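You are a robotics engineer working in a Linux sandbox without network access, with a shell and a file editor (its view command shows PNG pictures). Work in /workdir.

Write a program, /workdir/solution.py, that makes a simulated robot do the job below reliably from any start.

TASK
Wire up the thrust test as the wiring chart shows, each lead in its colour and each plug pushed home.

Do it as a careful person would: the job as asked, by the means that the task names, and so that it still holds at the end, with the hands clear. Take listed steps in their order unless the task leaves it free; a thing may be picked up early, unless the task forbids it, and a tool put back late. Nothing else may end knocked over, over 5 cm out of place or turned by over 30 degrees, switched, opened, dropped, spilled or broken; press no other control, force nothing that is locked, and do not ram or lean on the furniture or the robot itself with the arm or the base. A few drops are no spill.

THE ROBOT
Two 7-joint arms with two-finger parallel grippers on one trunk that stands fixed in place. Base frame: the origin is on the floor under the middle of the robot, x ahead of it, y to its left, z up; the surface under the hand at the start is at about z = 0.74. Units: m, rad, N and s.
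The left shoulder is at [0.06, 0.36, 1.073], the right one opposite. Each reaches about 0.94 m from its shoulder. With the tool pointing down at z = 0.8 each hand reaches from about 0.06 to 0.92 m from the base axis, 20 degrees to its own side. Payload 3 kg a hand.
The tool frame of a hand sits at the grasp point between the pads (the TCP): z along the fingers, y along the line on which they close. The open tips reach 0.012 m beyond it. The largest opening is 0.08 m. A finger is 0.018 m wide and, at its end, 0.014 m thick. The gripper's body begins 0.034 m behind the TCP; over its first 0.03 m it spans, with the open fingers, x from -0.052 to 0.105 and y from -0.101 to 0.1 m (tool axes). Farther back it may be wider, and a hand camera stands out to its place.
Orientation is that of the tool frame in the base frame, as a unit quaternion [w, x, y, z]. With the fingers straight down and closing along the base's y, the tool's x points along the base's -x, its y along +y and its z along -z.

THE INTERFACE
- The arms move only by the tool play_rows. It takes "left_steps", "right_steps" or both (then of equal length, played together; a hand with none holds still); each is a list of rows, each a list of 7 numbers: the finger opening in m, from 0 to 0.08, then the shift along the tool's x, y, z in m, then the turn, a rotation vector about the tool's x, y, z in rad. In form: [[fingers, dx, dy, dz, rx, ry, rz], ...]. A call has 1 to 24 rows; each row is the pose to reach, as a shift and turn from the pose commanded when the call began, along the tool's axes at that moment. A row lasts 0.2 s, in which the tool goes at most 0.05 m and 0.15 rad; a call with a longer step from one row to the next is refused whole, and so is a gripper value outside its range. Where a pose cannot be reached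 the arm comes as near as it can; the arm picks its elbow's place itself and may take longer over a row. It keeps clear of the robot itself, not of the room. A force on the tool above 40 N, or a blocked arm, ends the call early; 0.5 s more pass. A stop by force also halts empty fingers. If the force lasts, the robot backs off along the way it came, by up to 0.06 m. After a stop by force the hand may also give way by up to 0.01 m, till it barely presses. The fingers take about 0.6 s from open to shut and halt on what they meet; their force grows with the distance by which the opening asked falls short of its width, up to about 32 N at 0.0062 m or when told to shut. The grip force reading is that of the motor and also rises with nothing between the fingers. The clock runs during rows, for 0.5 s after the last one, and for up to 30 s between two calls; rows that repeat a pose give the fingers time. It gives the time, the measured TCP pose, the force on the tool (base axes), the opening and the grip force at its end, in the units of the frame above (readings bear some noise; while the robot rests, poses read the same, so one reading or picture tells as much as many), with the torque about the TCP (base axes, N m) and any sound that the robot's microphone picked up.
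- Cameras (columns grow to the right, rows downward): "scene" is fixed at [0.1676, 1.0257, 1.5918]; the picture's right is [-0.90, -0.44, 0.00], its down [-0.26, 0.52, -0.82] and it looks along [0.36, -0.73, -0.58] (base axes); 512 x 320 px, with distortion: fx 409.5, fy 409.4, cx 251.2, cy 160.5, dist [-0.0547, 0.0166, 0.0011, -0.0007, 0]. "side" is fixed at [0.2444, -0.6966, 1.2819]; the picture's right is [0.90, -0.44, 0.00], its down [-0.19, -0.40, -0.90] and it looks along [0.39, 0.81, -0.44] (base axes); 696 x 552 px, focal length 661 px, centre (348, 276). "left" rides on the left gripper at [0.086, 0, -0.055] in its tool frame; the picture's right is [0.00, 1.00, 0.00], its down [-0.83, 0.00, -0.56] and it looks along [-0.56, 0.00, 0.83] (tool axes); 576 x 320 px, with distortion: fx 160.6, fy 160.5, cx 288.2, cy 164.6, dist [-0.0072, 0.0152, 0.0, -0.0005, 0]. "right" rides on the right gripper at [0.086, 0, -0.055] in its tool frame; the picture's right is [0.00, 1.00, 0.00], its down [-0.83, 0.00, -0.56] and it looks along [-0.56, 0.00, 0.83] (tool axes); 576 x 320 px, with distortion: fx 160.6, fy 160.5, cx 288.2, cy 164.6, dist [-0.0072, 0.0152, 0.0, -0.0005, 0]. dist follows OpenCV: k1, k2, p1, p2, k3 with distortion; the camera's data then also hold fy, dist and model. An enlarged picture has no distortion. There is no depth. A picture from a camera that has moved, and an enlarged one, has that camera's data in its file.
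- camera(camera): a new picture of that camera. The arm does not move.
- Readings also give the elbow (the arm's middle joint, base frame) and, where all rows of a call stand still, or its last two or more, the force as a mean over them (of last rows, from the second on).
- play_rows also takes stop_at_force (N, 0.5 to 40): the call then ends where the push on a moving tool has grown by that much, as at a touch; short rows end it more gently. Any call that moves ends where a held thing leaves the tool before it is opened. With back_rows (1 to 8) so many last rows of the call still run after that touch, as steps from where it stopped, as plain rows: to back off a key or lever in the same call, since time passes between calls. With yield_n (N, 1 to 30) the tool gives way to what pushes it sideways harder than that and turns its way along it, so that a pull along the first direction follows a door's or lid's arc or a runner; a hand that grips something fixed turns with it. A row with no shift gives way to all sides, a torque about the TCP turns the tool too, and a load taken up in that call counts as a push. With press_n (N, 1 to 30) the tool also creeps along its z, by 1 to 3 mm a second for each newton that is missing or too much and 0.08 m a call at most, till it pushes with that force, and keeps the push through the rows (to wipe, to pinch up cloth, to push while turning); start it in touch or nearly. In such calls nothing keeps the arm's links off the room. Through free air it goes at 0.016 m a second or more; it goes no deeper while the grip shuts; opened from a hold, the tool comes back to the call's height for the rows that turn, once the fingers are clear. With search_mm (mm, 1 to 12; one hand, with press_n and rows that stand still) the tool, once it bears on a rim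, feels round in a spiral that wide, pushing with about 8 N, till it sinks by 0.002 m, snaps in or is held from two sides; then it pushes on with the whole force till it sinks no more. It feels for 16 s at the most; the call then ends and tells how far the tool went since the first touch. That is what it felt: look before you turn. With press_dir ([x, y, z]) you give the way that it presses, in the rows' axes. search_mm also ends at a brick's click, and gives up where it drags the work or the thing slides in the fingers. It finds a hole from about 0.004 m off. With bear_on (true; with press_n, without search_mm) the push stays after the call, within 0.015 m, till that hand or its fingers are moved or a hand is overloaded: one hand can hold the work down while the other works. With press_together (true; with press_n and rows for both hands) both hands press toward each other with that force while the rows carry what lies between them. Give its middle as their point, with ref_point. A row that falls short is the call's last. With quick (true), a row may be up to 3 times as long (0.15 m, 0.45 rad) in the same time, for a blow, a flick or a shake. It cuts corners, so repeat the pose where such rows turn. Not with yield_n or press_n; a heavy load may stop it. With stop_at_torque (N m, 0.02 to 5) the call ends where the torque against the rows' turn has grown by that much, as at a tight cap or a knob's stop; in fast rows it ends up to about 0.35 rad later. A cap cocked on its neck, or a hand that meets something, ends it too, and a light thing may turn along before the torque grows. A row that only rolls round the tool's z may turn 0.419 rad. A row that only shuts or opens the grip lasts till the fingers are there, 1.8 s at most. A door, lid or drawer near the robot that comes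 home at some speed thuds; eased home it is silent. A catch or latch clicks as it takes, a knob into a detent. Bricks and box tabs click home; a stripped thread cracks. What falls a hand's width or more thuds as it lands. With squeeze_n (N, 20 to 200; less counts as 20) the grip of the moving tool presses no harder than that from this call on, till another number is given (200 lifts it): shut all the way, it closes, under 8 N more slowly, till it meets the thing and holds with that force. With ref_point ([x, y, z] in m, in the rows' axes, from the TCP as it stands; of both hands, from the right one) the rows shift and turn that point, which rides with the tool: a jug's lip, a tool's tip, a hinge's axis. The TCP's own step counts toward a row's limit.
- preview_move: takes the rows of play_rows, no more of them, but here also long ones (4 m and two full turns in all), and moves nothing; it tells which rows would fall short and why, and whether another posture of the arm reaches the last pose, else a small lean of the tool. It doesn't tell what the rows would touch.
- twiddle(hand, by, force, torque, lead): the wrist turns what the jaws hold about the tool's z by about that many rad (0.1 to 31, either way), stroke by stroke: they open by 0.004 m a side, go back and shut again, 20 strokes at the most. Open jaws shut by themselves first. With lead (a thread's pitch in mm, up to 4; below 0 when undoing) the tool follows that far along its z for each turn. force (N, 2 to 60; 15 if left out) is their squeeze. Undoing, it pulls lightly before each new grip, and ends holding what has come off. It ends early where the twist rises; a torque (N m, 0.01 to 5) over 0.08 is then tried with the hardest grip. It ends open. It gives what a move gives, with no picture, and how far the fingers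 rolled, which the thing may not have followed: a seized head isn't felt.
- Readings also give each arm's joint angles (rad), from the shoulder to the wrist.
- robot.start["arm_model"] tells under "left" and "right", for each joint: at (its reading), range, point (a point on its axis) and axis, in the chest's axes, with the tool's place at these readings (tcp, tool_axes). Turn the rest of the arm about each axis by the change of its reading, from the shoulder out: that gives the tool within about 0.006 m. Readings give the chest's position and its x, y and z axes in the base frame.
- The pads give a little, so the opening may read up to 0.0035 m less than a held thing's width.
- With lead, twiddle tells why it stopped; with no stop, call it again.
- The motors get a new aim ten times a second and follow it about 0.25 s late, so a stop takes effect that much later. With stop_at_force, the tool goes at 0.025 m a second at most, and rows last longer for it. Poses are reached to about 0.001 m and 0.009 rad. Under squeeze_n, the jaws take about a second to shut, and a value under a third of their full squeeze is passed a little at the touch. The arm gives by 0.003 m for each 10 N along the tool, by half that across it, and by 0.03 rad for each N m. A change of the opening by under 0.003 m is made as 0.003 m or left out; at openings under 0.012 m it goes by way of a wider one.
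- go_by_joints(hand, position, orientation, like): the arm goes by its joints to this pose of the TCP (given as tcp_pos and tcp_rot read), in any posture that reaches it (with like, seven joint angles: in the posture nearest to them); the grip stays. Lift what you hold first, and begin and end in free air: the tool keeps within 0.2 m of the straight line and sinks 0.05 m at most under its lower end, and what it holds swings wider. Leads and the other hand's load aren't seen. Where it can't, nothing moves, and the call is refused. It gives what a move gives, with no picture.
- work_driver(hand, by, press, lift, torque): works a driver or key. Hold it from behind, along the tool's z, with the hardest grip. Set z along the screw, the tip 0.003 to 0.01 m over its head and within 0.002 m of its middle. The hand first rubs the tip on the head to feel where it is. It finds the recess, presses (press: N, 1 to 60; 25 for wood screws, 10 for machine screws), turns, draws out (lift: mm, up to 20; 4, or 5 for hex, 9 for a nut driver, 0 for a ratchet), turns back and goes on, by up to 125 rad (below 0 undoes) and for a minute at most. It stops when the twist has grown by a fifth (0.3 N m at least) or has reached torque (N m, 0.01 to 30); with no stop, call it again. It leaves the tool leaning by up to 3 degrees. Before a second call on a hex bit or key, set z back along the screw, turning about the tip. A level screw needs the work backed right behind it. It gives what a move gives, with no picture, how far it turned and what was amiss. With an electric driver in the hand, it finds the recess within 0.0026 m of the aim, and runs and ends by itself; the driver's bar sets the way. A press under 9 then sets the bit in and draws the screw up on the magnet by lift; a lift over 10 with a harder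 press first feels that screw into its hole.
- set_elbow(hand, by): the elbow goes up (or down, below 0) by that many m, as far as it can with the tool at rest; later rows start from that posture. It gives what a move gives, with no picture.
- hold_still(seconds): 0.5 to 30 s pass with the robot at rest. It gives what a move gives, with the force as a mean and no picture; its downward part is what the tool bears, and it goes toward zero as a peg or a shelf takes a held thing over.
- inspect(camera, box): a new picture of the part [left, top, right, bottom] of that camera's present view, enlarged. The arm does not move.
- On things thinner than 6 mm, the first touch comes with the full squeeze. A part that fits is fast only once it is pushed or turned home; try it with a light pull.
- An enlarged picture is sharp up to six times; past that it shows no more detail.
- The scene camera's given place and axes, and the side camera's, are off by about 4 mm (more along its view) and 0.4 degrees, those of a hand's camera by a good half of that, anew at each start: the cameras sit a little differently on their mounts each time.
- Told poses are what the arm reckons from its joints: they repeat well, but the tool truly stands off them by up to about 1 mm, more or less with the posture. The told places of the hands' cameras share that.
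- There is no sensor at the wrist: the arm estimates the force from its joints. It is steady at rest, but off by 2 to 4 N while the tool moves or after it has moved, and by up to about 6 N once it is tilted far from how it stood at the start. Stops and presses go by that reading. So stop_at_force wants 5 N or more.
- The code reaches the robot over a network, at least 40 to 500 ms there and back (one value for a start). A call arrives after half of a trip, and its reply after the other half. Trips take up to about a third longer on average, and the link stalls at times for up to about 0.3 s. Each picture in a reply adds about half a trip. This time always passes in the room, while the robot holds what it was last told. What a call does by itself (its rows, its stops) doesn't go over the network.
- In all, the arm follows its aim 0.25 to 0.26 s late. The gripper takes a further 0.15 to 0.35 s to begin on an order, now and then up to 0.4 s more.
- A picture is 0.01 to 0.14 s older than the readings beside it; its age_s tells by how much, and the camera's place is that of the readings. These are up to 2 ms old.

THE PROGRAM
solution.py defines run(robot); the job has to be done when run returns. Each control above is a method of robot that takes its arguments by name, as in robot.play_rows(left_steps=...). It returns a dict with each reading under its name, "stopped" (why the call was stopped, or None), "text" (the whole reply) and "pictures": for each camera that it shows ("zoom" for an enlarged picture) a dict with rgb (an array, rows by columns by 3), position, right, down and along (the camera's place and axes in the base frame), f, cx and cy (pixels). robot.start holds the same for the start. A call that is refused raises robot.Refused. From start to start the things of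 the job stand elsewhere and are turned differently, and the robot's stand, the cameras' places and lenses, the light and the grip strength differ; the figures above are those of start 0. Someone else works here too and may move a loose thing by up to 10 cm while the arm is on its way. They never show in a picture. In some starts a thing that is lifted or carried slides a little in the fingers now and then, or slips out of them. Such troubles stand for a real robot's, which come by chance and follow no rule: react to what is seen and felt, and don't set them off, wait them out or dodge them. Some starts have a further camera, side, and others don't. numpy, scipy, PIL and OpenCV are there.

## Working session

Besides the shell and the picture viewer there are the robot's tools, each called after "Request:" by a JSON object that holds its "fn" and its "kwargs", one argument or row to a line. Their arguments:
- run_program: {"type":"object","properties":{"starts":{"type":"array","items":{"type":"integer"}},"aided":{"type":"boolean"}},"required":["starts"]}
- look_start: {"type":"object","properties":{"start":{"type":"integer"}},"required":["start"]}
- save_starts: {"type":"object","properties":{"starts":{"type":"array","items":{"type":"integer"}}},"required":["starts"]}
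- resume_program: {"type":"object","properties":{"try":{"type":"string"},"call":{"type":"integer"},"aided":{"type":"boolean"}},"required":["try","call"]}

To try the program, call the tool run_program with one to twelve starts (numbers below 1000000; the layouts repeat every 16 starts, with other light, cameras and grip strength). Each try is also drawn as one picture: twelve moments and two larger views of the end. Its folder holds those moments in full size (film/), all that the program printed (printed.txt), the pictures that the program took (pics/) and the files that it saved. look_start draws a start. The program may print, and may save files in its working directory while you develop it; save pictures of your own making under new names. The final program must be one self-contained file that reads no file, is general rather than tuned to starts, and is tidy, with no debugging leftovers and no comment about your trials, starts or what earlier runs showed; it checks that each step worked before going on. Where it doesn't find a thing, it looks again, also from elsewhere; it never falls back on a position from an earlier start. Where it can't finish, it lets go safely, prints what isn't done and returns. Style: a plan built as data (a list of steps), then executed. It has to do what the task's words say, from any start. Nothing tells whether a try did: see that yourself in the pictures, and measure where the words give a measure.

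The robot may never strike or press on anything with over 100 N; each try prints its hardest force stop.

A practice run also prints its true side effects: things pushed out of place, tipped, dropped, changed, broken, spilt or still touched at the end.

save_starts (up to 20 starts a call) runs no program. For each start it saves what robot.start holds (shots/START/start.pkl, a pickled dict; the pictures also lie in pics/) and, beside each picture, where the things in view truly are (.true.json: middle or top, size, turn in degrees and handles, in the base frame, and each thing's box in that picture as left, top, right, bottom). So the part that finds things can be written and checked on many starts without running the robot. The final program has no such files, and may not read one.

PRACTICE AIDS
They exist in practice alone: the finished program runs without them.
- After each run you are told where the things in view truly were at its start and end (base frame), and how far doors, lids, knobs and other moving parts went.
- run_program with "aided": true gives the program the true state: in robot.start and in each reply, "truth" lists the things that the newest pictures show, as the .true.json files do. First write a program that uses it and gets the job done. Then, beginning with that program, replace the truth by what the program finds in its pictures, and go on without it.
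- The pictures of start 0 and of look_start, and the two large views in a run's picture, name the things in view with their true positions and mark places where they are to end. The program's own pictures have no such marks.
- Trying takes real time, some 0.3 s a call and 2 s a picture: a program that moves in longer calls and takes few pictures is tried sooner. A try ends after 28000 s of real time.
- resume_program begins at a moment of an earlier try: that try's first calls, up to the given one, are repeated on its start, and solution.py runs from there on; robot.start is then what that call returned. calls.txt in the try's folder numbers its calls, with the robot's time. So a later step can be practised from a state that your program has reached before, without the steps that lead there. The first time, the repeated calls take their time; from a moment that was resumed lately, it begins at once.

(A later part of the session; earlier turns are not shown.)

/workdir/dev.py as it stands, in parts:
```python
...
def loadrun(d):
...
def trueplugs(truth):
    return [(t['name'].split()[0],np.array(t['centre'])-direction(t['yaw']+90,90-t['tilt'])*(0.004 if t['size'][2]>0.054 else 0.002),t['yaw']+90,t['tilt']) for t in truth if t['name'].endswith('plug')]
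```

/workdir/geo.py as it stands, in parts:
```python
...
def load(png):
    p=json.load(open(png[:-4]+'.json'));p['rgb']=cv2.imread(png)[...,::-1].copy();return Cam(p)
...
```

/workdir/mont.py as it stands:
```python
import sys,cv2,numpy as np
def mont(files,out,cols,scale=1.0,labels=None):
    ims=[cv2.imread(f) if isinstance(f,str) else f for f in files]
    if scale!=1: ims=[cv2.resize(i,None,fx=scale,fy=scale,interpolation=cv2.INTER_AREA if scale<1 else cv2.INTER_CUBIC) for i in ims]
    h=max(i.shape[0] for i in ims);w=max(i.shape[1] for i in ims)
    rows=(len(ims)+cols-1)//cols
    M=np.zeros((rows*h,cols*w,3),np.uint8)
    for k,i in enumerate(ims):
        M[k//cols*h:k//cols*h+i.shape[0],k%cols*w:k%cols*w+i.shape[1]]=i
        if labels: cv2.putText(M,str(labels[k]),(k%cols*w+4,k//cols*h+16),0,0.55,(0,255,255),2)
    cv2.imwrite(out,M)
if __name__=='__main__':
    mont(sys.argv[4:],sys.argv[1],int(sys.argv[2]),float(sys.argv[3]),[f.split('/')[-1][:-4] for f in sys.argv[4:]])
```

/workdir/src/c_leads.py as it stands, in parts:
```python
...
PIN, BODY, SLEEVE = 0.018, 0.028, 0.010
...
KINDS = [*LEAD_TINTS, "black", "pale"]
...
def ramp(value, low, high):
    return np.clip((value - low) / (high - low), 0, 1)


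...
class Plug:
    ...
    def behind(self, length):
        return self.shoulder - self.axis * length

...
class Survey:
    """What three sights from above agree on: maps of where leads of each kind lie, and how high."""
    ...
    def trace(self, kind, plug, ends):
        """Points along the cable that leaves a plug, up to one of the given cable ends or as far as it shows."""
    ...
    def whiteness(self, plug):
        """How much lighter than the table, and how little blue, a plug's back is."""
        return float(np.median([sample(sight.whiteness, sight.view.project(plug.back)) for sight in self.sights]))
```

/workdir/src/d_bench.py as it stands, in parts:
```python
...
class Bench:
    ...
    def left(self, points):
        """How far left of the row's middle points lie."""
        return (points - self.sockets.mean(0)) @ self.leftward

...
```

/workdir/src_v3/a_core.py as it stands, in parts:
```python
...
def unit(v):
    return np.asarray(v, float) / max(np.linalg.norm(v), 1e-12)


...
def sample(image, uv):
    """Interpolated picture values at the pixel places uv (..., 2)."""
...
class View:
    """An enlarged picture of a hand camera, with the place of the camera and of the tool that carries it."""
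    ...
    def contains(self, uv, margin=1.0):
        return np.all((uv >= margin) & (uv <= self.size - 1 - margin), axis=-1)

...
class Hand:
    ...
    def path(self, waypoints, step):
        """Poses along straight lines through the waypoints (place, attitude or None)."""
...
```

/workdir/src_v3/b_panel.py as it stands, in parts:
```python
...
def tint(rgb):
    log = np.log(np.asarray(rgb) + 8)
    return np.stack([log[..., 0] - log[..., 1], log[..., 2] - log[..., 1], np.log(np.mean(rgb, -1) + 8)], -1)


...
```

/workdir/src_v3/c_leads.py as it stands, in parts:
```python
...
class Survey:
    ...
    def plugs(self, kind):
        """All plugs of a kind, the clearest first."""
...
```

View /workdir/v/a.png

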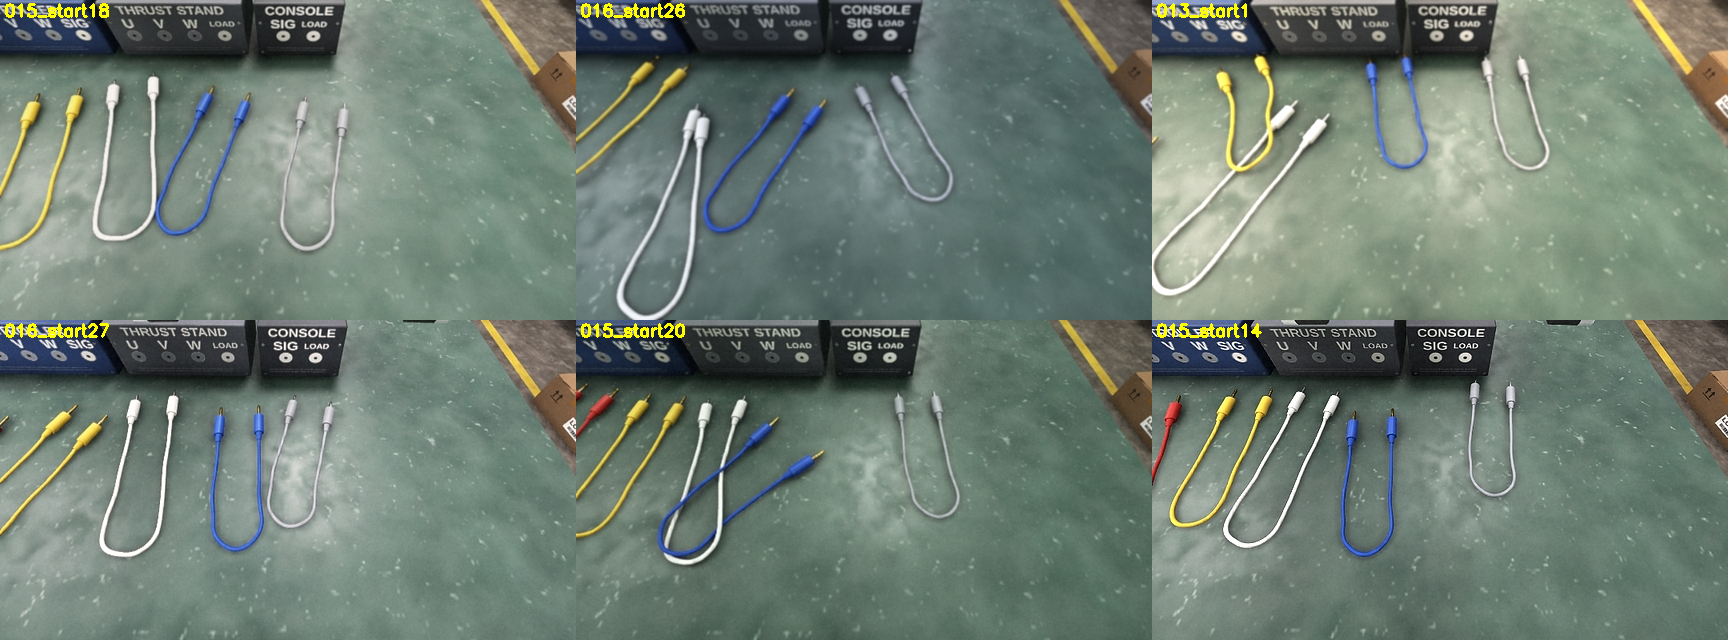

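```bash
cd /workdir && cat > t33.py <<'EOF'
# collects pale plug features from all logged surveys
from dev import *
import os
KINDS_ALL=KINDS
out=pickle.load(open('pale.pkl','rb')) if os.path.exists('pale.pkl') else {}
orig=Survey.find_plugs
Survey.find_plugs=lambda s,k: orig(s,k) if k=='pale' else []
for d in sys.argv[1:]:
    if d in out or not os.path.exists(d+'/log.pkl'): continue
    log,calls,B,sight=loadrun(d)
    L=[l for l in log if 'survey' in l['stack']]
    T=[L[i:i+3] for i in range(0,len(L)-2,3)]
    rows=[]
    for k,t in enumerate(T[:26]):
        if t[1]['side']!='right': continue
        v=View(t[1]['pic'],np.zeros(3));c=v.pos-0.32*(Z-0.45*B.inward)
        ss=[sight(l) for l in t];S=Survey(ss,c,(0.4,0.48))
        TP=[p for l in t for p in trueplugs(l['truth']) if p[0]=='white']
        P=[p for p in S.plugs['pale'] if np.linalg.norm(B.sockets-p.shoulder,axis=1).min()>PIN and abs(B.left(p.middle))<0.54]
        for p in P:
            white=any(np.linalg.norm(q[1]-p.middle)<0.008 for q in TP)
            cable=S.trace('pale',p,[q.behind(BODY+SLEEVE) for q in P if q is not p])[:30]
            r=dict(k=k,n=t[1]['n'],first='find_leads' in t[1]['stack'],white=white,pos=p.middle,w=S.whiteness(p),views=[])
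            for s in ss:
                pr=s.view.project;tints=tint(cv2.GaussianBlur(s.view.rgb,(0,0),0.7))
                matt=float(np.median(tints[...,2]+tints[...,:2]@[2,-2]+0.25*ramp(s.view.rgb.min(2),244,253)-s.whiteness))
                side=unit(np.cross(Z,p.axis))
                ring=np.concatenate([p.middle+side*a+p.axis*b-Z*0.006 for a in(-0.022,-0.016,0.016,0.022) for b in(-0.01,0,0.01)]).reshape(-1,3)
                cab=sample(cv2.dilate(np.float32(tints[...,2]),np.ones((3,3))),pr(cable))
                r['views'].append(dict(sec=sample(s.view.rgb,pr(p.section)),back=sample(s.view.rgb,pr(p.back)),matt=matt,ring=sample(s.view.rgb,pr(ring)),cab=cab,
                    table=np.percentile(tints[...,2][~s.unseen],[10,30,50]),inside=bool(s.view.contains(pr(p.middle),5))))
            rows.append(r)
    out[d]=rows;pickle.dump(out,open('pale.pkl','wb'));print(d,len(rows),flush=True)
EOF
timeout 570 python3 t33.py runs/013_* runs/015_* runs/016_* | tr '\n' ' '
```

```text
runs/013_start0 28 runs/013_start1 26 runs/013_start2 28 runs/013_start4 34 runs/013_start6 29 runs/013_start7 29 runs/013_start8 53 runs/013_start9 32 runs/015_start10 46 runs/015_start11 31 runs/015_start12 31 runs/015_start13 27 runs/015_start14 29 runs/015_start15 45 runs/015_start18 35 runs/015_start20 31 runs/015_start23 29 runs/015_start3 31 runs/015_start5 32 runs/016_start19 33 runs/016_start22 27 
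```

```bash
cd /workdir && timeout 400 python3 t33.py runs/016_* | tr '\n' ' '; cat > t34.py <<'EOF'
from dev import *
D=pickle.load(open('pale.pkl','rb'))
def med(f): return lambda r:float(np.median([f(v) for v in r['views']]))
T=lambda x:tint(x)
F={'now':lambda r:r['w'],
 'lum':med(lambda v:np.median(T(v['back'])[:,2])-v['matt']),
 'lumraw':med(lambda v:np.median(T(v['back'])[:,2])),
 'chroma':med(lambda v:np.median(T(v['back'])@[1,-1,0])),
 'sec':med(lambda v:np.mean(T(v['sec'][:,2:-2])[...,2])-v['matt']),
 'sec+c':med(lambda v:np.mean(T(v['sec'][:,2:-2])@[2,-2,1])-v['matt']),
 'sec+c4':med(lambda v:np.mean(T(v['sec'][:,2:-2])@[4,-4,1])-v['matt']),
 'sec+c+s':med(lambda v:np.mean(T(v['sec'][:,2:-2])@[2,-2,1]+0.25*ramp(v['sec'][:,2:-2].min(-1),244,253))-v['matt']),
 'secraw+c':med(lambda v:np.mean(T(v['sec'][:,2:-2])@[2,-2,1])),
 'sec+c.5m':med(lambda v:np.mean(T(v['sec'][:,2:-2])@[2,-2,1])-0.5*v['matt']),
 'back+c':med(lambda v:np.median(T(v['back'])@[2,-2,1])-v['matt']),
 'back+c4':med(lambda v:np.median(T(v['back'])@[4,-4,1])-v['matt']),
 'cab':med(lambda v:np.median(v['cab'])-v['matt']),
 'ring':med(lambda v:np.mean(T(v['sec'][:,2:-2])@[2,-2,1])-np.median(T(v['ring'])[:,2])),
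}
if __name__=='__main__':
  for name,f in F.items():
    tw=[];tg=[];gaps=[]
    for d,rows in D.items():
        v=np.array([f(r) for r in rows]);w=np.array([r['white'] for r in rows]);first=np.array([r['first'] for r in rows])
        mw,mg=v[w&first].mean(),v[~w&first].mean();t=(v-mg)/(mw-mg)
        tw+=list(t[w]);tg+=list(t[~w]);gaps.append(mw-mg)
    print('%-9s white'%name,np.percentile(tw,[0,0.5,2,10]).round(2),'grey',np.percentile(tg,[90,98,99.5,100]).round(2),'gap',np.percentile(gaps,[0,10,50]).round(2),len(tw),len(tg))
EOF
python3 t34.py
```

```text
runs/016_start24 35 runs/016_start25 38 runs/016_start26 39 runs/016_start27 34 runs/016_start28 41 runs/016_start29 30 now       white [0.51 0.56 0.6  0.76] grey [0.15 0.41 0.8  1.34] gap [0.21 0.29 0.39] 536 367
lum       white [0.35 0.41 0.69 0.83] grey [0.24 0.67 1.12 1.5 ] gap [0.08 0.12 0.17] 536 367
lumraw    white [0.24 0.37 0.56 0.76] grey [0.29 0.56 0.74 1.3 ] gap [0.08 0.1  0.17] 536 367
chroma    white [-2.09 -0.78  0.16  0.7 ] grey [0.09 1.   1.15 8.24] gap [-0.04  0.02  0.05] 536 367
sec       white [0.52 0.66 0.75 0.86] grey [0.28 0.51 0.59 1.25] gap [0.12 0.16 0.21] 536 367
sec+c     white [0.44 0.64 0.79 0.89] grey [0.24 0.43 0.53 1.16] gap [0.11 0.23 0.35] 536 367
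sec+c4    white [-0.71  0.13  0.71  0.91] grey [0.21 0.52 0.66 1.13] gap [0.05 0.31 0.47] 536 367
sec+c+s   white [0.52 0.61 0.7  0.83] grey [0.18 0.39 0.66 1.19] gap [0.25 0.3  0.42] 536 367
secraw+c  white [0.47 0.62 0.72 0.86] grey [0.21 0.38 0.52 1.17] gap [0.06 0.22 0.34] 536 367
sec+c.5m  white [0.56 0.7  0.81 0.91] grey [0.2  0.4  0.52 1.14] gap [0.09 0.22 0.34] 536 367
back+c    white [-0.76  0.38  0.62  0.87] grey [0.2  0.71 1.08 1.33] gap [0.03 0.18 0.28] 536 367
back+c4   white [-0.46  0.3   0.57  0.86] grey [0.17 0.66 1.04 1.77] gap [-0.05  0.23  0.4 ] 536 367
cab       white [-1.21 -0.21  0.69  0.86] grey [0.3  1.03 1.21 1.52] gap [0.1  0.16 0.22] 536 367
ring      white [-0.13  0.32  0.57  0.73] grey [0.41 0.69 1.15 1.78] gap [0.13 0.21 0.42] 536 367
```

```bash
cd /workdir && cat > t35.py <<'EOF'
from t34 import *
def make(c,m,s,cut=2): return med(lambda v:np.mean(T(v['sec'][:,cut:13-cut])@[c,-c,1]+s*ramp(v['sec'][:,cut:13-cut].min(-1),244,253))-m*v['matt'])
def ev(f,verbose=False):
    tw=[];tg=[];gaps=[];sp=[]
    for d,rows in D.items():
        v=np.array([f(r) for r in rows]);w=np.array([r['white'] for r in rows]);first=np.array([r['first'] for r in rows])
        mw,mg=v[w&first].mean(),v[~w&first].mean();t=(v-mg)/(mw-mg)
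        tw+=list(t[w]);tg+=list(t[~w]);gaps.append(mw-mg);sp.append(v[w&first].min()-v[~w&first].max())
        if verbose:
            for r,x in zip(rows,t):
                if (x<0.75 if r['white'] else x>0.42): print('  ',d,r['n'],'white' if r['white'] else 'grey',r['pos'].round(3),round(x,2),'gap',round(mw-mg,2),[v['inside'] for v in r['views']])
    return 'white %s grey %s gap %s split %s'%(np.sort(tw)[[0,1,2,5,10]].round(2),np.sort(tg)[[-10,-5,-3,-2,-1]].round(2),np.sort(gaps)[[0,1,2,13]].round(2),np.sort(sp)[:3].round(2))
for c in(0.5,1,2):
  for m in(0.5,1):
    for s in(0,0.12):
        print(c,m,s,ev(make(c,m,s)))
print(ev(make(1,0.5,0.12),True))
EOF
python3 t35.py
```

```text
0.5 0.5 0 white [0.61 0.69 0.7  0.78 0.8 ] grey [0.4  0.47 0.49 0.59 1.12] gap [0.13 0.14 0.16 0.24] split [0.1  0.11 0.12]
0.5 0.5 0.12 white [0.56 0.57 0.59 0.64 0.68] grey [0.37 0.46 0.47 0.49 1.17] gap [0.18 0.19 0.2  0.27] split [0.11 0.12 0.14]
0.5 1 0 white [0.56 0.66 0.67 0.71 0.76] grey [0.4  0.51 0.52 0.55 1.22] gap [0.15 0.16 0.16 0.25] split [0.09 0.1  0.1 ]
0.5 1 0.12 white [0.55 0.56 0.62 0.71 0.73] grey [0.36 0.5  0.51 0.51 1.22] gap [0.18 0.22 0.22 0.28] split [0.1  0.1  0.12]
1 0.5 0 white [0.63 0.64 0.72 0.78 0.81] grey [0.4  0.46 0.53 0.54 1.12] gap [0.12 0.17 0.19 0.28] split [0.08 0.12 0.13]
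1 0.5 0.12 white [0.58 0.59 0.6  0.66 0.69] grey [0.38 0.45 0.45 0.53 1.17] gap [0.2  0.2  0.2  0.32] split [0.11 0.15 0.15]
1 1 0 white [0.6  0.63 0.65 0.67 0.79] grey [0.38 0.47 0.49 0.5  1.2 ] gap [0.14 0.18 0.2  0.29] split [0.08 0.12 0.12]
1 1 0.12 white [0.58 0.6  0.64 0.73 0.77] grey [0.35 0.49 0.49 0.59 1.2 ] gap [0.2  0.22 0.23 0.31] split [0.1  0.13 0.13]
2 0.5 0 white [0.56 0.61 0.65 0.77 0.81] grey [0.36 0.48 0.5  0.59 1.14] gap [0.09 0.22 0.22 0.34] split [0.05 0.13 0.17]
2 0.5 0.12 white [0.6  0.61 0.61 0.67 0.73] grey [0.36 0.42 0.54 0.59 1.18] gap [0.18 0.23 0.25 0.36] split [0.11 0.15 0.18]
2 1 0 white [0.44 0.53 0.59 0.67 0.78] grey [0.38 0.46 0.52 0.54 1.16] gap [0.11 0.22 0.23 0.35] split [0.05 0.12 0.14]
2 1 0.12 white [0.63 0.66 0.66 0.73 0.78] grey [0.38 0.46 0.58 0.72 1.16] gap [0.2  0.25 0.26 0.38] split [0.1  0.15 0.16]
   runs/013_start4 73 white [ 0.74  -0.133  0.747] 0.69 gap 0.33 [True, True, True]
   runs/013_start4 213 white [ 0.665 -0.101  0.75 ] 0.74 gap 0.33 [True, True, True]
   runs/013_start4 262 white [ 0.641 -0.119  0.748] 0.66 gap 0.33 [True, True, True]
   runs/013_start8 73 white [ 0.658 -0.055  0.747] 0.65 gap 0.33 [True, True, True]
   runs/013_start8 73 white [ 0.653 -0.107  0.746] 0.6 gap 0.33 [True, True, True]
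   runs/013_start8 79 white [ 0.658 -0.055  0.747] 0.66 gap 0.33 [True, True, True]
   runs/013_start8 79 white [ 0.653 -0.106  0.747] 0.69 gap 0.33 [True, True, True]
   runs/013_start8 115 white [ 0.579 -0.068  0.747] 0.64 gap 0.33 [True, True, True]
   runs/013_start8 115 white [ 0.573 -0.122  0.747] 0.72 gap 0.33 [True, True, True]
   runs/013_start8 216 white [ 0.573 -0.123  0.747] 0.58 gap 0.33 [True, True, True]
   runs/013_start8 235 white [ 0.579 -0.069  0.747] 0.73 gap 0.33 [True, True, True]
   runs/013_start9 219 white [ 0.585 -0.066  0.747] 0.71 gap 0.25 [True, True, True]
   runs/015_start10 67 white [ 0.64  -0.039  0.743] 0.7 gap 0.27 [True, True, True]
   runs/015_start10 88 white [ 0.627 -0.059  0.747] 0.71 gap 0.27 [True, True, True]
   runs/015_start10 88 white [ 0.639 -0.041  0.745] 0.69 gap 0.27 [True, True, True]
   runs/015_start10 312 white [ 0.661 -0.243  0.75 ] 0.59 gap 0.27 [True, True, True]
   runs/015_start10 372 white [ 0.566 -0.071  0.748] 0.73 gap 0.27 [True, True, True]
   runs/015_start18 99 white [ 0.741 -0.021  0.749] 0.68 gap 0.2 [True, True, True]
   runs/015_start20 73 white [ 0.738 -0.133  0.749] 0.74 gap 0.32 [True, True, True]
   runs/015_start5 88 grey [ 0.629 -0.266  0.747] 0.45 gap 0.42 [True, True, True]
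   runs/015_start5 103 grey [ 0.629 -0.267  0.746] 0.44 gap 0.42 [True, True, True]
   runs/015_start5 118 grey [ 0.627 -0.186  0.747] 0.45 gap 0.42 [True, True, True]
   runs/016_start26 61 grey [ 0.645 -0.046  0.746] 0.45 gap 0.2 [True, True, True]
   runs/016_start26 103 grey [ 0.616 -0.058  0.747] 1.17 gap 0.2 [True, True, True]
   runs/016_start26 113 grey [ 0.645 -0.046  0.745] 0.53 gap 0.2 [True, True, True]
   runs/016_start28 88 white [ 0.697 -0.047  0.746] 0.71 gap 0.27 [True, True, True]
   runs/016_start29 334 white [ 0.68  -0.149  0.75 ] 0.73 gap 0.37 [True, True, True]
white [0.58 0.59 0.6  0.66 0.69] grey [0.38 0.45 0.45 0.53 1.17] gap [0.2  0.2  0.2  0.32] split [0.11 0.15 0.15]
```

```bash
cd /workdir && ls && wc -l src/*.py && cat build.sh && cat src/c_leads.py
```

```text
__pycache__
ba.py
ba2.py
base.py
build.sh
dev.py
devrun.py
ed.py
exp1.py
exp2.py
exp3.py
exp4.py
exp5.py
exp6.py
fing.py
geo.py
last.sh
merge.py
mont.py
pale.pkl
pics
replay.py
runs
shots
solution.py
spy.py
src
src_v1
src_v2
src_v3
start0
t1.py
t10.py
t11.py
t12.py
t13.py
t14.py
t15.py
t16.py
t17.py
t18.py
t19.py
t2.py
t20.py
t21.py
t22.py
t23.py
t24.py
t25.py
t26.py
t27.py
t28.py
t29.py
t3.py
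t30.py
t31.py
t32.py
t33.py
t34.py
t35.py
t4.py
t5.py
t6.py
t7.py
t8.py
t9.py
v
  235 src/a_core.py
  206 src/b_panel.py
  388 src/c_leads.py
   47 src/d_bench.py
  730 src/e_job.py
 1606 total
cd /workdir
if [ $# -gt 0 ]; then cat src/[a-y]_*.py "$@" > solution.py; else cat src/[a-y]_*.py | grep -v '# dev$' > solution.py; fi
python3 -m py_compile solution.py
# ---------------------------------------------------------------- the leads

PIN, BODY, SLEEVE = 0.018, 0.028, 0.010
BODY_RADIUS, CABLE_RADIUS = 0.0065, 0.002
LYING = TABLE + BODY_RADIUS
STRIDE = 0.004
GRIP_BEHIND = 0.017

# Leads are told from the table by their tint; white and grey share one, but grey is darker and bluer.
LEAD_TINTS = {"red": (0.97, -0.09), "yellow": (0.13, -0.88), "green": (-0.73, -0.54), "blue": (-0.36, 0.66)}
KINDS = [*LEAD_TINTS, "black", "pale"]


def kind_of(colour):
    return colour if colour in KINDS else "pale"


def shades_of(kind):
    """The kinds that a plug's pixels may be sorted into: a black one has light spots, and a pale one dark flanks."""
    return [kind] if kind in LEAD_TINTS else ["black", "pale"]


def ramp(value, low, high):
    return np.clip((value - low) / (high - low), 0, 1)


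def disc(radius):
    return cv2.getStructuringElement(cv2.MORPH_ELLIPSE, (2 * radius + 1,) * 2)


def finger_white(view, width):
    """The tint that this camera gives to something neutral: the light backs of its fingers."""
    backs = np.array([(0.0094, sign * (width / 2 + 0.0116), z) for sign in (1, -1) for z in np.linspace(-0.005, 0.005, 9)])
    return tint(sample(view.rgb, view.project(backs @ view.tool_rot.T + view.tool_pos)).mean(0))


def finger_mask(view, width):
    """The pixels that the hand's own fingers may cover."""
    mask = np.zeros(view.rgb.shape[:2], np.uint8)
    for sign in (1, -1):
        for levels in ([(0.008, 0.0095, 0.0145), (-0.007, 0.0095, 0.0145)], [(-0.007, 0.0095, 0.0145), (-0.034, 0.012, 0.03)]):
            corners = np.array([(x, sign * (width / 2 + y), z) for z, half, thick in levels
                                for x in (-half, half) for y in (0.0, thick)])
            uv = view.project(corners @ view.tool_rot.T + view.tool_pos)
            cv2.fillConvexPoly(mask, cv2.convexHull(np.int32(np.round(uv))), 1)
    return cv2.dilate(mask, np.ones((5, 5))) > 0


class Sight:
    """A view of the table, sorted into the kinds of lead that its pixels show."""

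    def __init__(self, view, hand, bench):
        self.view = view
        pixels = np.stack(np.meshgrid(*map(np.arange, view.size)), -1)
        self.unseen = (bench.gap(view.on_plane(pixels, Z * TABLE, Z)) < 0.003) | (view.ray(pixels)[..., 2] > -0.05)
        self.unseen |= finger_mask(view, hand.width)
        tints = tint(cv2.GaussianBlur(view.rgb, (0, 0), 0.7)) - hand.white * [1, 1, 0]
        table = self.table_behind(tints)
        change = tints - table
        matt = np.percentile(table[..., 2][~self.unseen], 30)
        self.whiteness = np.float32(tints @ [2, -2, 1] - matt + 0.25 * ramp(view.rgb.min(2), 244, 253))
        self.glare = np.float32(ramp(table[..., 2] - matt, 0.15, 0.3))
        self.masks = {}
        for kind, aim in LEAD_TINTS.items():
            toward = aim - table[..., :2]
            size = np.sum(toward ** 2, -1)
            share = np.sum(change[..., :2] * toward, -1) / size
            aside = np.abs(change[..., 0] * toward[..., 1] - change[..., 1] * toward[..., 0]) / size
            self.masks[kind] = ramp(share, 0.35, 0.8) * ramp(aside / np.maximum(share, 0.1), 0.5, 0.3)
        fringe = cv2.dilate(ramp(sum(self.masks.values()), 0.1, 0.4), np.ones((5, 5)))
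        plain = ramp(np.linalg.norm(tints[..., :2], axis=-1), 0.26, 0.18) * (1 - fringe)
        neutral = change[..., :2].sum(-1) / np.maximum(-table[..., :2].sum(-1), 0.1)
        flank = disc(self.pixels(0.0025))
        light = cv2.dilate(ramp(neutral, 0.4, 0.7) * ramp(change[..., 2], 0.1, 0.25) * ~self.unseen, flank)
        self.masks["pale"] = plain * ramp(neutral, 0.35, 0.75) * light
        self.masks["black"] = (plain * ramp(np.minimum(neutral, 1) - change[..., 2], 0.5, 1.0)
                               * ramp(-change[..., 2], 0.05, 0.25) * (1 - light))
        self.masks = {kind: np.float32(mask * ~self.unseen) for kind, mask in self.masks.items()}

    def pixels(self, length):
        """How many pixels a length on the table spans."""
        return max(2, int(length * self.view.f / (self.view.pos[2] - TABLE)))

    def table_behind(self, tints):
        """The tint of the bare table around each pixel."""
        step = self.pixels(0.005)
        nearest = ndimage.distance_transform_edt(self.unseen[::step, ::step], return_distances=False, return_indices=True)
        small = cv2.blur(tints, (3, 3))[::step, ::step][tuple(nearest)]
        return cv2.resize(ndimage.median_filter(small, (11, 11, 1)), tuple(self.view.size))

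    def covered(self, *kinds):
        """Where a lead of these kinds could lie without showing."""
        others = sum(mask for other, mask in self.masks.items() if other not in kinds)
        return np.maximum(cv2.dilate(np.minimum(others, 1), np.ones((3, 3))), self.unseen)

    def shape(self, kind):
        """The view, mask and cover to fit an outline to."""
        kinds = shades_of(kind)
        return self.view, np.minimum(sum(self.masks[kind] for kind in kinds), 1), self.covered(*kinds)


@dataclass
class Plug:
    """The middle of the face that the pin stands on, and the way the pin points."""
    shoulder: np.ndarray
    axis: np.ndarray

    def behind(self, length):
        return self.shoulder - self.axis * length

    @property
    def middle(self):
        return self.behind(BODY / 2)

    @property
    def back(self):
        """Points along the top of the body."""
        return self.behind(np.linspace(0.004, BODY - 0.004, 6)[:, None]) + Z * BODY_RADIUS * 0.6

    @property
    def section(self):
        """Points all over the body's level section."""
        return self.back[:, None] + unit(np.cross(Z, self.axis)) * np.linspace(-0.006, 0.006, 13)[:, None] - Z * 0.002

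    @property
    def pitch(self):
        return float(np.degrees(np.arcsin(np.clip(self.axis[2], -1, 1))))

    def overlaps(self, other):
        apart = (self.middle - other.middle)[:2]
        along = apart @ unit(other.axis[:2])
        return abs(along) < 0.8 * BODY and apart @ apart - along ** 2 < 0.01 ** 2


def plug_template(x, y, yaw):
    """Weights that score a plug with its middle at x = y = 0 and its pin toward yaw."""
    along, aside = (x * d[0] + y * d[1] for d in (direction(yaw), direction(yaw + 90)))
    aside, end = np.abs(aside), BODY / 2
    parts = [(1.0, -end + 0.001, end - 0.001, 0.0025, 0.0055), (0.3, -end + 0.001, end - 0.001, 0.0, 0.0025),
             (0.3, -end - SLEEVE - 0.008, -end - 0.001, 0.0, 0.0025), (-0.4, -end, end, 0.009, 0.012),
             (-0.5, end + 0.004, end + 0.012, 0.003, 0.007), (-0.2, end + PIN + 0.001, end + PIN + 0.006, 0.0, 0.004),
             (-0.3, -end - 0.012, -end - 0.004, 0.0055, 0.009)]
    zones = [(along > back) & (along < front) & (aside >= inner) & (aside < outer) for _, back, front, inner, outer in parts]
    return sum(part[0] * zone / zone.sum() for part, zone in zip(parts, zones))


def side_outline(view, shoulder, axis):
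    """Pixels on the outline of plugs' bodies and sleeves (..., n, 2), with the outward normals."""
    shoulder, axis = shoulder[..., None, :], axis[..., None, :]
    to_eye = view.pos - shoulder
    ahead = np.sum(to_eye * axis, -1, keepdims=True)
    near = to_eye - ahead * axis
    distance = np.linalg.norm(near, axis=-1, keepdims=True)
    near = near / distance
    side = np.cross(axis, near)
    edge = np.arccos(np.minimum(BODY_RADIUS / distance, 1))
    points, tangents = [], []
    back = np.r_[np.linspace(0.002, BODY - 0.002, 7), BODY + SLEEVE * np.array([0.3, 0.55, 0.8])][:, None]
    radius = np.where(back < BODY, BODY_RADIUS - 0.0001, 0.0042 - 0.12 * (back - BODY))
    for sign in (1, -1):
        points.append(shoulder - axis * back + radius * (near * np.cos(edge) + sign * side * np.sin(edge)))
        tangents.append(axis + 0 * back)
    for end, faces_eye in ((0.0, ahead > 0), (BODY, ahead < -BODY)):
        shares = np.linspace(-0.85, 0.85, 10)[:, None]
        angle = np.where(faces_eye, np.pi + shares * (np.pi - edge), shares * edge)
        points.append(shoulder - axis * end + (BODY_RADIUS - 0.0002) * (near * np.cos(angle) + side * np.sin(angle)))
        tangents.append(side * np.cos(angle) - near * np.sin(angle))
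    points, tangents = np.concatenate(points, -2), np.concatenate(tangents, -2)
    uv = view.project(points)
    normals = (view.project(points + 1e-4 * tangents) - uv)[..., ::-1] * [1, -1]
    outward = np.sign(np.sum(normals * (uv - view.project(shoulder - axis * BODY / 2)), -1, keepdims=True))
    return uv, normals * outward / np.maximum(np.linalg.norm(normals, axis=-1, keepdims=True), 1e-9)


def rear_outline(view, shoulder, axis):
    """The part of that outline that shows against the table when the plug is in a socket."""
    keep = np.r_[5:10, 15:20, 30:33, 37:40]
    return [part[..., keep, :] for part in side_outline(view, shoulder, axis)]


def end_outline(view, shoulder, axis):
    """The same for the rounded top and bottom of plugs' bodies that are seen from nearly straight behind."""
    angles = np.linspace(0, 2 * np.pi, 48, endpoint=False)[:, None]
    rim = (BODY_RADIUS - 0.0002) * (view.axes[0] * np.cos(angles) + np.cross(axis, view.axes[0])[..., None, :] * np.sin(angles))
    uv = view.project(np.concatenate([(shoulder - axis * back)[..., None, :] + rim for back in (0, BODY)], -2))
    normals = direction(np.r_[np.arange(30, 151, 7.5), np.arange(210, 331, 7.5)])[:, :2]
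    return np.take_along_axis(uv, np.argmax(uv @ normals.T, -2)[..., None], -2), normals


def fit_outline(pictures, outline, model, guess, leeway, reach):
    """Moves a plug model onto the edges of masks, given as (view, mask, covered).

    Gives the model's numbers and the share of its outline that was found. `leeway` tells how far each number
    may stray from the guess, and `reach` how far edges are sought, in metres."""
    numbers = np.array(guess, float)
    for within in (reach, reach / 2, 0.0012):
        edges = []
        for view, mask, covered in pictures:
            shoulder, axis = model(numbers)
            uv, normals = outline(view, shoulder, axis)
            scale = view.f / ((shoulder - view.pos) @ view.axes[2])
            offsets = np.linspace(-1, 1, 25) * max(within * scale, 2.0)
            half = max(1.5, 0.0007 * scale)
            line = uv[:, None] + offsets[:, None] * normals[:, None]
            inner, outer = line - half * normals[:, None], line + half * normals[:, None]
            drop = sample(mask, inner) - sample(mask, outer) + 0.5 * (
                sample(mask, (line + inner) / 2) - sample(mask, (line + outer) / 2))
            offset, strength = peak_offsets(drop - 0.1 * (offsets / offsets[-1]) ** 2, offsets)
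            found = uv + offset[:, None] * normals
            clear = (sample(covered, found + half * normals) < 0.5) & view.contains(found, 2)
            edges.append((view, found, normals, ramp(strength, 0.4, 0.9) * clear, scale))

        def misfit(p):
            return np.concatenate([np.sum((outline(view, *model(p))[0] - found) * normals, 1) * weight / max(0.4, 0.0002 * scale)
                                   for view, found, normals, weight, scale in edges] + [(p - guess) / leeway])

        fit = least_squares(misfit, numbers, x_scale=leeway, loss="soft_l1", max_nfev=12)
        numbers = fit.x
    weights = np.concatenate([weight for _, _, _, weight, _ in edges])
    return numbers, float(np.mean((weights > 0.3) & (np.abs(fit.fun[:len(weights)]) < 2.5 * weights)))


def fit_plug(sights, kind, plug, leeway=(0.005, 0.005, 0.003, 10, 5), reach=0.003):
    """A plug on the table, refined in several sights, and the share of its outline that they show."""
    def model(p):
        axis = direction(p[3], p[4])
        return p[:3] + axis * BODY / 2, axis

    pictures = [sight.shape(kind) for sight in sights]
    guess = [*plug.middle, heading(plug.axis), plug.pitch]
    numbers, share = fit_outline(pictures, side_outline, model, guess, np.array(leeway), reach)
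    return Plug(*model(numbers)), share


def fit_seat(sights, kind, seated):
    """How far a plug stands out of its place in a socket; None if none shows there."""
    def model(p):
        return seated.behind(p[0]) + np.cross(Z, seated.axis) * p[1], seated.axis

    pictures = [sight.shape(kind) for sight in sights]
    fits = [fit_outline(pictures, rear_outline, model, [out, 0.0], np.array([0.003, 0.001]), 0.0025)
            for out in np.arange(0, PIN, 0.004)]
    (out, _), share = max(fits, key=lambda fit: fit[1])
    print(f"   seat {kind} out {out * 1000:.1f} share {share:.2f}", [round(f[1], 2) for f in fits])  # dev
    return out if share > 0.42 else None


def fit_hold(sight, kind, expected):
    """Where a plug sits between the fingers (tool frame), from a sight with the table behind it; None if none shows."""
    view, mask, covered = sight.shape(kind)
    above, pivot = np.cross(expected.axis, -Y), expected.behind(GRIP_BEHIND)

    def in_tool(p):
        turn = np.radians(p[..., 1:])
        axis = expected.axis * np.cos(turn) + above * np.sin(turn)
        return pivot + above * p[..., :1] + axis * GRIP_BEHIND, axis

    def model(p):
        shoulder, axis = in_tool(p)
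        return shoulder @ view.tool_rot.T + view.tool_pos, axis @ view.tool_rot.T

    leeway = np.array([0.002, 6])
    grid = np.mgrid[-6:9.1:0.4, -45:46:1.5].reshape(2, -1).T * [0.001, 1]
    uv, normals = end_outline(view, *model(grid))
    inner, outer = sample(mask, uv - 3 * normals), sample(np.maximum(mask, covered), uv + 3 * normals)
    score = np.mean(inner * (1 - outer) - 0.5 * (1 - inner) * (1 - sample(covered, uv - 3 * normals)), 1)
    guess = grid[np.argmax(score - 0.025 * np.linalg.norm(grid / leeway, axis=1))]
    numbers, share = fit_outline([(view, mask, covered)], end_outline, model, guess, leeway, 0.0012)
    return Plug(*in_tool(numbers)) if share > 0.25 else None


class Survey:
    """What three sights from above agree on: maps of where leads of each kind lie, and how high."""
    RES = 0.0015
    LEVELS = TABLE + 0.0025 + 0.004 * np.arange(16)

    def __init__(self, sights, centre, size):
        self.sights = sights
        self.origin = np.asarray(centre[:2]) - np.asarray(size) / 2
        self.shape = tuple(int(length / self.RES) for length in size)
        self.seen = np.min([self.lift(sight, np.float32(~sight.unseen), self.LEVELS[:1])[0] for sight in sights], 0) > 0.5  # dev
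        self.volumes, self.maps, self.heights, self.tall = {}, {}, {}, {}
        for kind in KINDS:
            masks = [cv2.GaussianBlur(sight.masks[kind], (0, 0), 0.7) for sight in sights]
            covers = [np.maximum(sight.covered(kind), sight.glare * (kind == "pale")) for sight in sights]
            volume = self.volumes[kind] = self.agree(masks, covers, self.LEVELS)
            lying = [cv2.dilate(self.drop(sight, volume[:2]), np.ones((3, 3))) for sight in sights]
            raised = self.agree([np.maximum(mask - 1.5 * part, 0) for mask, part in zip(masks, lying)],
                                [np.maximum(cover, part) for cover, part in zip(covers, lying)], self.LEVELS[2:])
            sure = np.concatenate([volume[:2], np.minimum(volume[2:], 1.5 * raised)])
            self.maps[kind] = sure.max(0)
            around = ndimage.uniform_filter(sure + volume, (1, 3, 3)) - 0.01 * np.arange(len(volume))[:, None, None]
            self.heights[kind] = np.float32(self.LEVELS[around.argmax(0)])
            thick = cv2.morphologyEx(np.uint8(self.maps[kind] > 0.45), cv2.MORPH_OPEN, disc(3))
            self.tall[kind] = np.float32((cv2.dilate(thick, disc(1)) > 0) | (self.heights[kind] > self.LEVELS[0] + 0.001))
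        self.plugs = {kind: self.find_plugs(kind) for kind in KINDS}
        self.pins = np.zeros(self.shape, np.float32)
        for plug in sum(self.plugs.values(), []):
            cv2.polylines(self.pins, [np.int32(np.round(self.cells([plug.shoulder, plug.behind(0.002 - PIN)])))], False, 1, 2)

    def homography(self, view, z):
        """From the cells of a map at height z (rows along x, columns along y) to a view's pixels."""
        lens = np.array([[view.f, 0, view.centre[0]], [0, view.f, view.centre[1]], [0, 0, 1]]) @ view.axes
        return lens @ np.stack([Y * self.RES, X * self.RES, np.r_[self.origin, z] - view.pos], 1)

    def lift(self, sight, image, levels, outside=0.0):
        """An image as it would lie at each of these heights."""
        return np.array([cv2.warpPerspective(image, self.homography(sight.view, z), self.shape[::-1], borderValue=outside,
                                             flags=cv2.INTER_LINEAR | cv2.WARP_INVERSE_MAP) for z in levels])

    def drop(self, sight, layers):
        """The lowest layers of a volume as a sight would show them."""
        return np.max([cv2.warpPerspective(layer, self.homography(sight.view, z), tuple(sight.view.size))
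                       for layer, z in zip(layers, self.LEVELS)], 0)

    def agree(self, masks, covers, levels):
        """Where in space two sights show something and the third does not deny it."""
        shown = np.array([self.lift(sight, mask, levels) for sight, mask in zip(self.sights, masks)])
        hidden = np.array([self.lift(sight, cover, levels, 1.0) for sight, cover in zip(self.sights, covers)])
        second = np.minimum(shown[:2].max(0), np.maximum(shown[:2].min(0), shown[2]))
        return np.sqrt(np.maximum(shown, 0.45 * hidden).min(0) * second)

    def cells(self, points):
        return ((np.asarray(points)[..., :2] - self.origin) / self.RES)[..., ::-1]

    def read(self, image, points, outside=0.0):
        cells = self.cells(points)
        inside = np.all((cells >= 0) & (cells < np.array(self.shape[::-1]) - 1), -1)
        return np.where(inside, sample(np.float32(image), cells), outside)

    def find_plugs(self, kind):
        """All plugs of a kind, the clearest first."""
        reach, yaws = int(0.038 / self.RES), np.arange(0, 360, 10)
        x, y = np.mgrid[-reach:reach + 1, -reach:reach + 1] * self.RES
        templates = np.float32([plug_template(x, y, yaw).ravel() for yaw in yaws])
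        candidates = []
        for level in range(1, 12, 2):
            layer = self.volumes[kind][level]
            cells = np.nonzero(cv2.blur(layer, (5, 5)) > 0.55)
            patches = np.lib.stride_tricks.sliding_window_view(np.pad(layer, reach), x.shape)[cells]
            scores = patches.reshape(-1, x.size) @ templates.T - 0.01 * level
            candidates += [(row.max(), yaws[row.argmax()], *(self.origin + np.array(cell) * self.RES), self.LEVELS[level])
                           for row, *cell in zip(scores, *cells) if row.max() > 0.82]
        tried, found, clearness = [], [], []
        for _, yaw, *middle in sorted(candidates, reverse=True):
            rough = Plug(middle + direction(yaw) * BODY / 2, direction(yaw))
            if len(tried) < 10 and not any(rough.overlaps(other) for other in tried + found):
                tried.append(rough)
                plug, share = fit_plug(self.sights, kind, rough)
                fill = np.median([np.mean(sample(sight.masks[kind], sight.view.project(plug.section)))
                                  for sight in self.sights])
                if share > 0.3 and fill > 0.6 and share + fill > 1.1 and not any(plug.overlaps(other) for other in found):
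                    found.append(plug)
                    clearness.append(share + fill)
        return [found[k] for k in np.argsort(clearness)[::-1]]

    def trace(self, kind, plug, ends):
        """Points along the cable that leaves a plug, up to one of the given cable ends or as far as it shows."""
        shown = cv2.GaussianBlur(self.maps[kind], (0, 0), 0.8)
        hidden = np.max([self.maps[other] for other in KINDS if other != kind], 0)
        beside = cv2.dilate(shown, disc(7))
        gain = np.maximum(shown, 0.3 * np.minimum(cv2.dilate(hidden, np.ones((5, 5))), 2 * beside)) - 0.35
        paths = plug.behind(BODY + SLEEVE)[None, None, :2]
        yaws, totals, best = np.array([heading(-plug.axis)]), np.zeros(1), (0.0, paths[0])
        turns = np.array([-30, -20, -11, -4, 0, 4, 11, 20, 30])
        for count in range(95):
            new_yaws = (yaws[:, None] + turns).ravel()
            parents = np.repeat(np.arange(len(yaws)), len(turns))
            points = paths[parents, -1] + STRIDE * direction(new_yaws)[:, :2]
            again = np.linalg.norm(paths[parents, :-4] - points[:, None], axis=-1).min(1, initial=1.0) < 0.004
            new_totals = (totals[parents] + np.where(again, -0.1, self.read(gain, points, -0.35))
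                          - np.tile(0.25 * (turns / 30) ** 2, len(yaws)))
            order = np.argsort(-new_totals)
            _, first = np.unique(np.c_[np.round(points[order] / 0.002), np.round(new_yaws[order] / 15)], axis=0, return_index=True)
            keep = order[np.sort(first)[:120]]
            paths = np.concatenate([paths[parents[keep]], points[keep, None]], 1)
            yaws, totals = new_yaws[keep], new_totals[keep]
            if totals[0] > best[0]:
                best = (totals[0], paths[0])
            if totals[0] < best[0] - 3 or count > 30 and any(np.linalg.norm(paths[0, -1] - end[:2]) < 0.005 for end in ends):
                break
        return np.c_[best[1], ndimage.median_filter(self.read(self.heights[kind], best[1], TABLE), 5, mode="nearest")]

    def whiteness(self, plug):
        """How much lighter than the table, and how little blue, a plug's back is."""
        return float(np.median([sample(sight.whiteness, sight.view.project(plug.back)) for sight in self.sights]))
```

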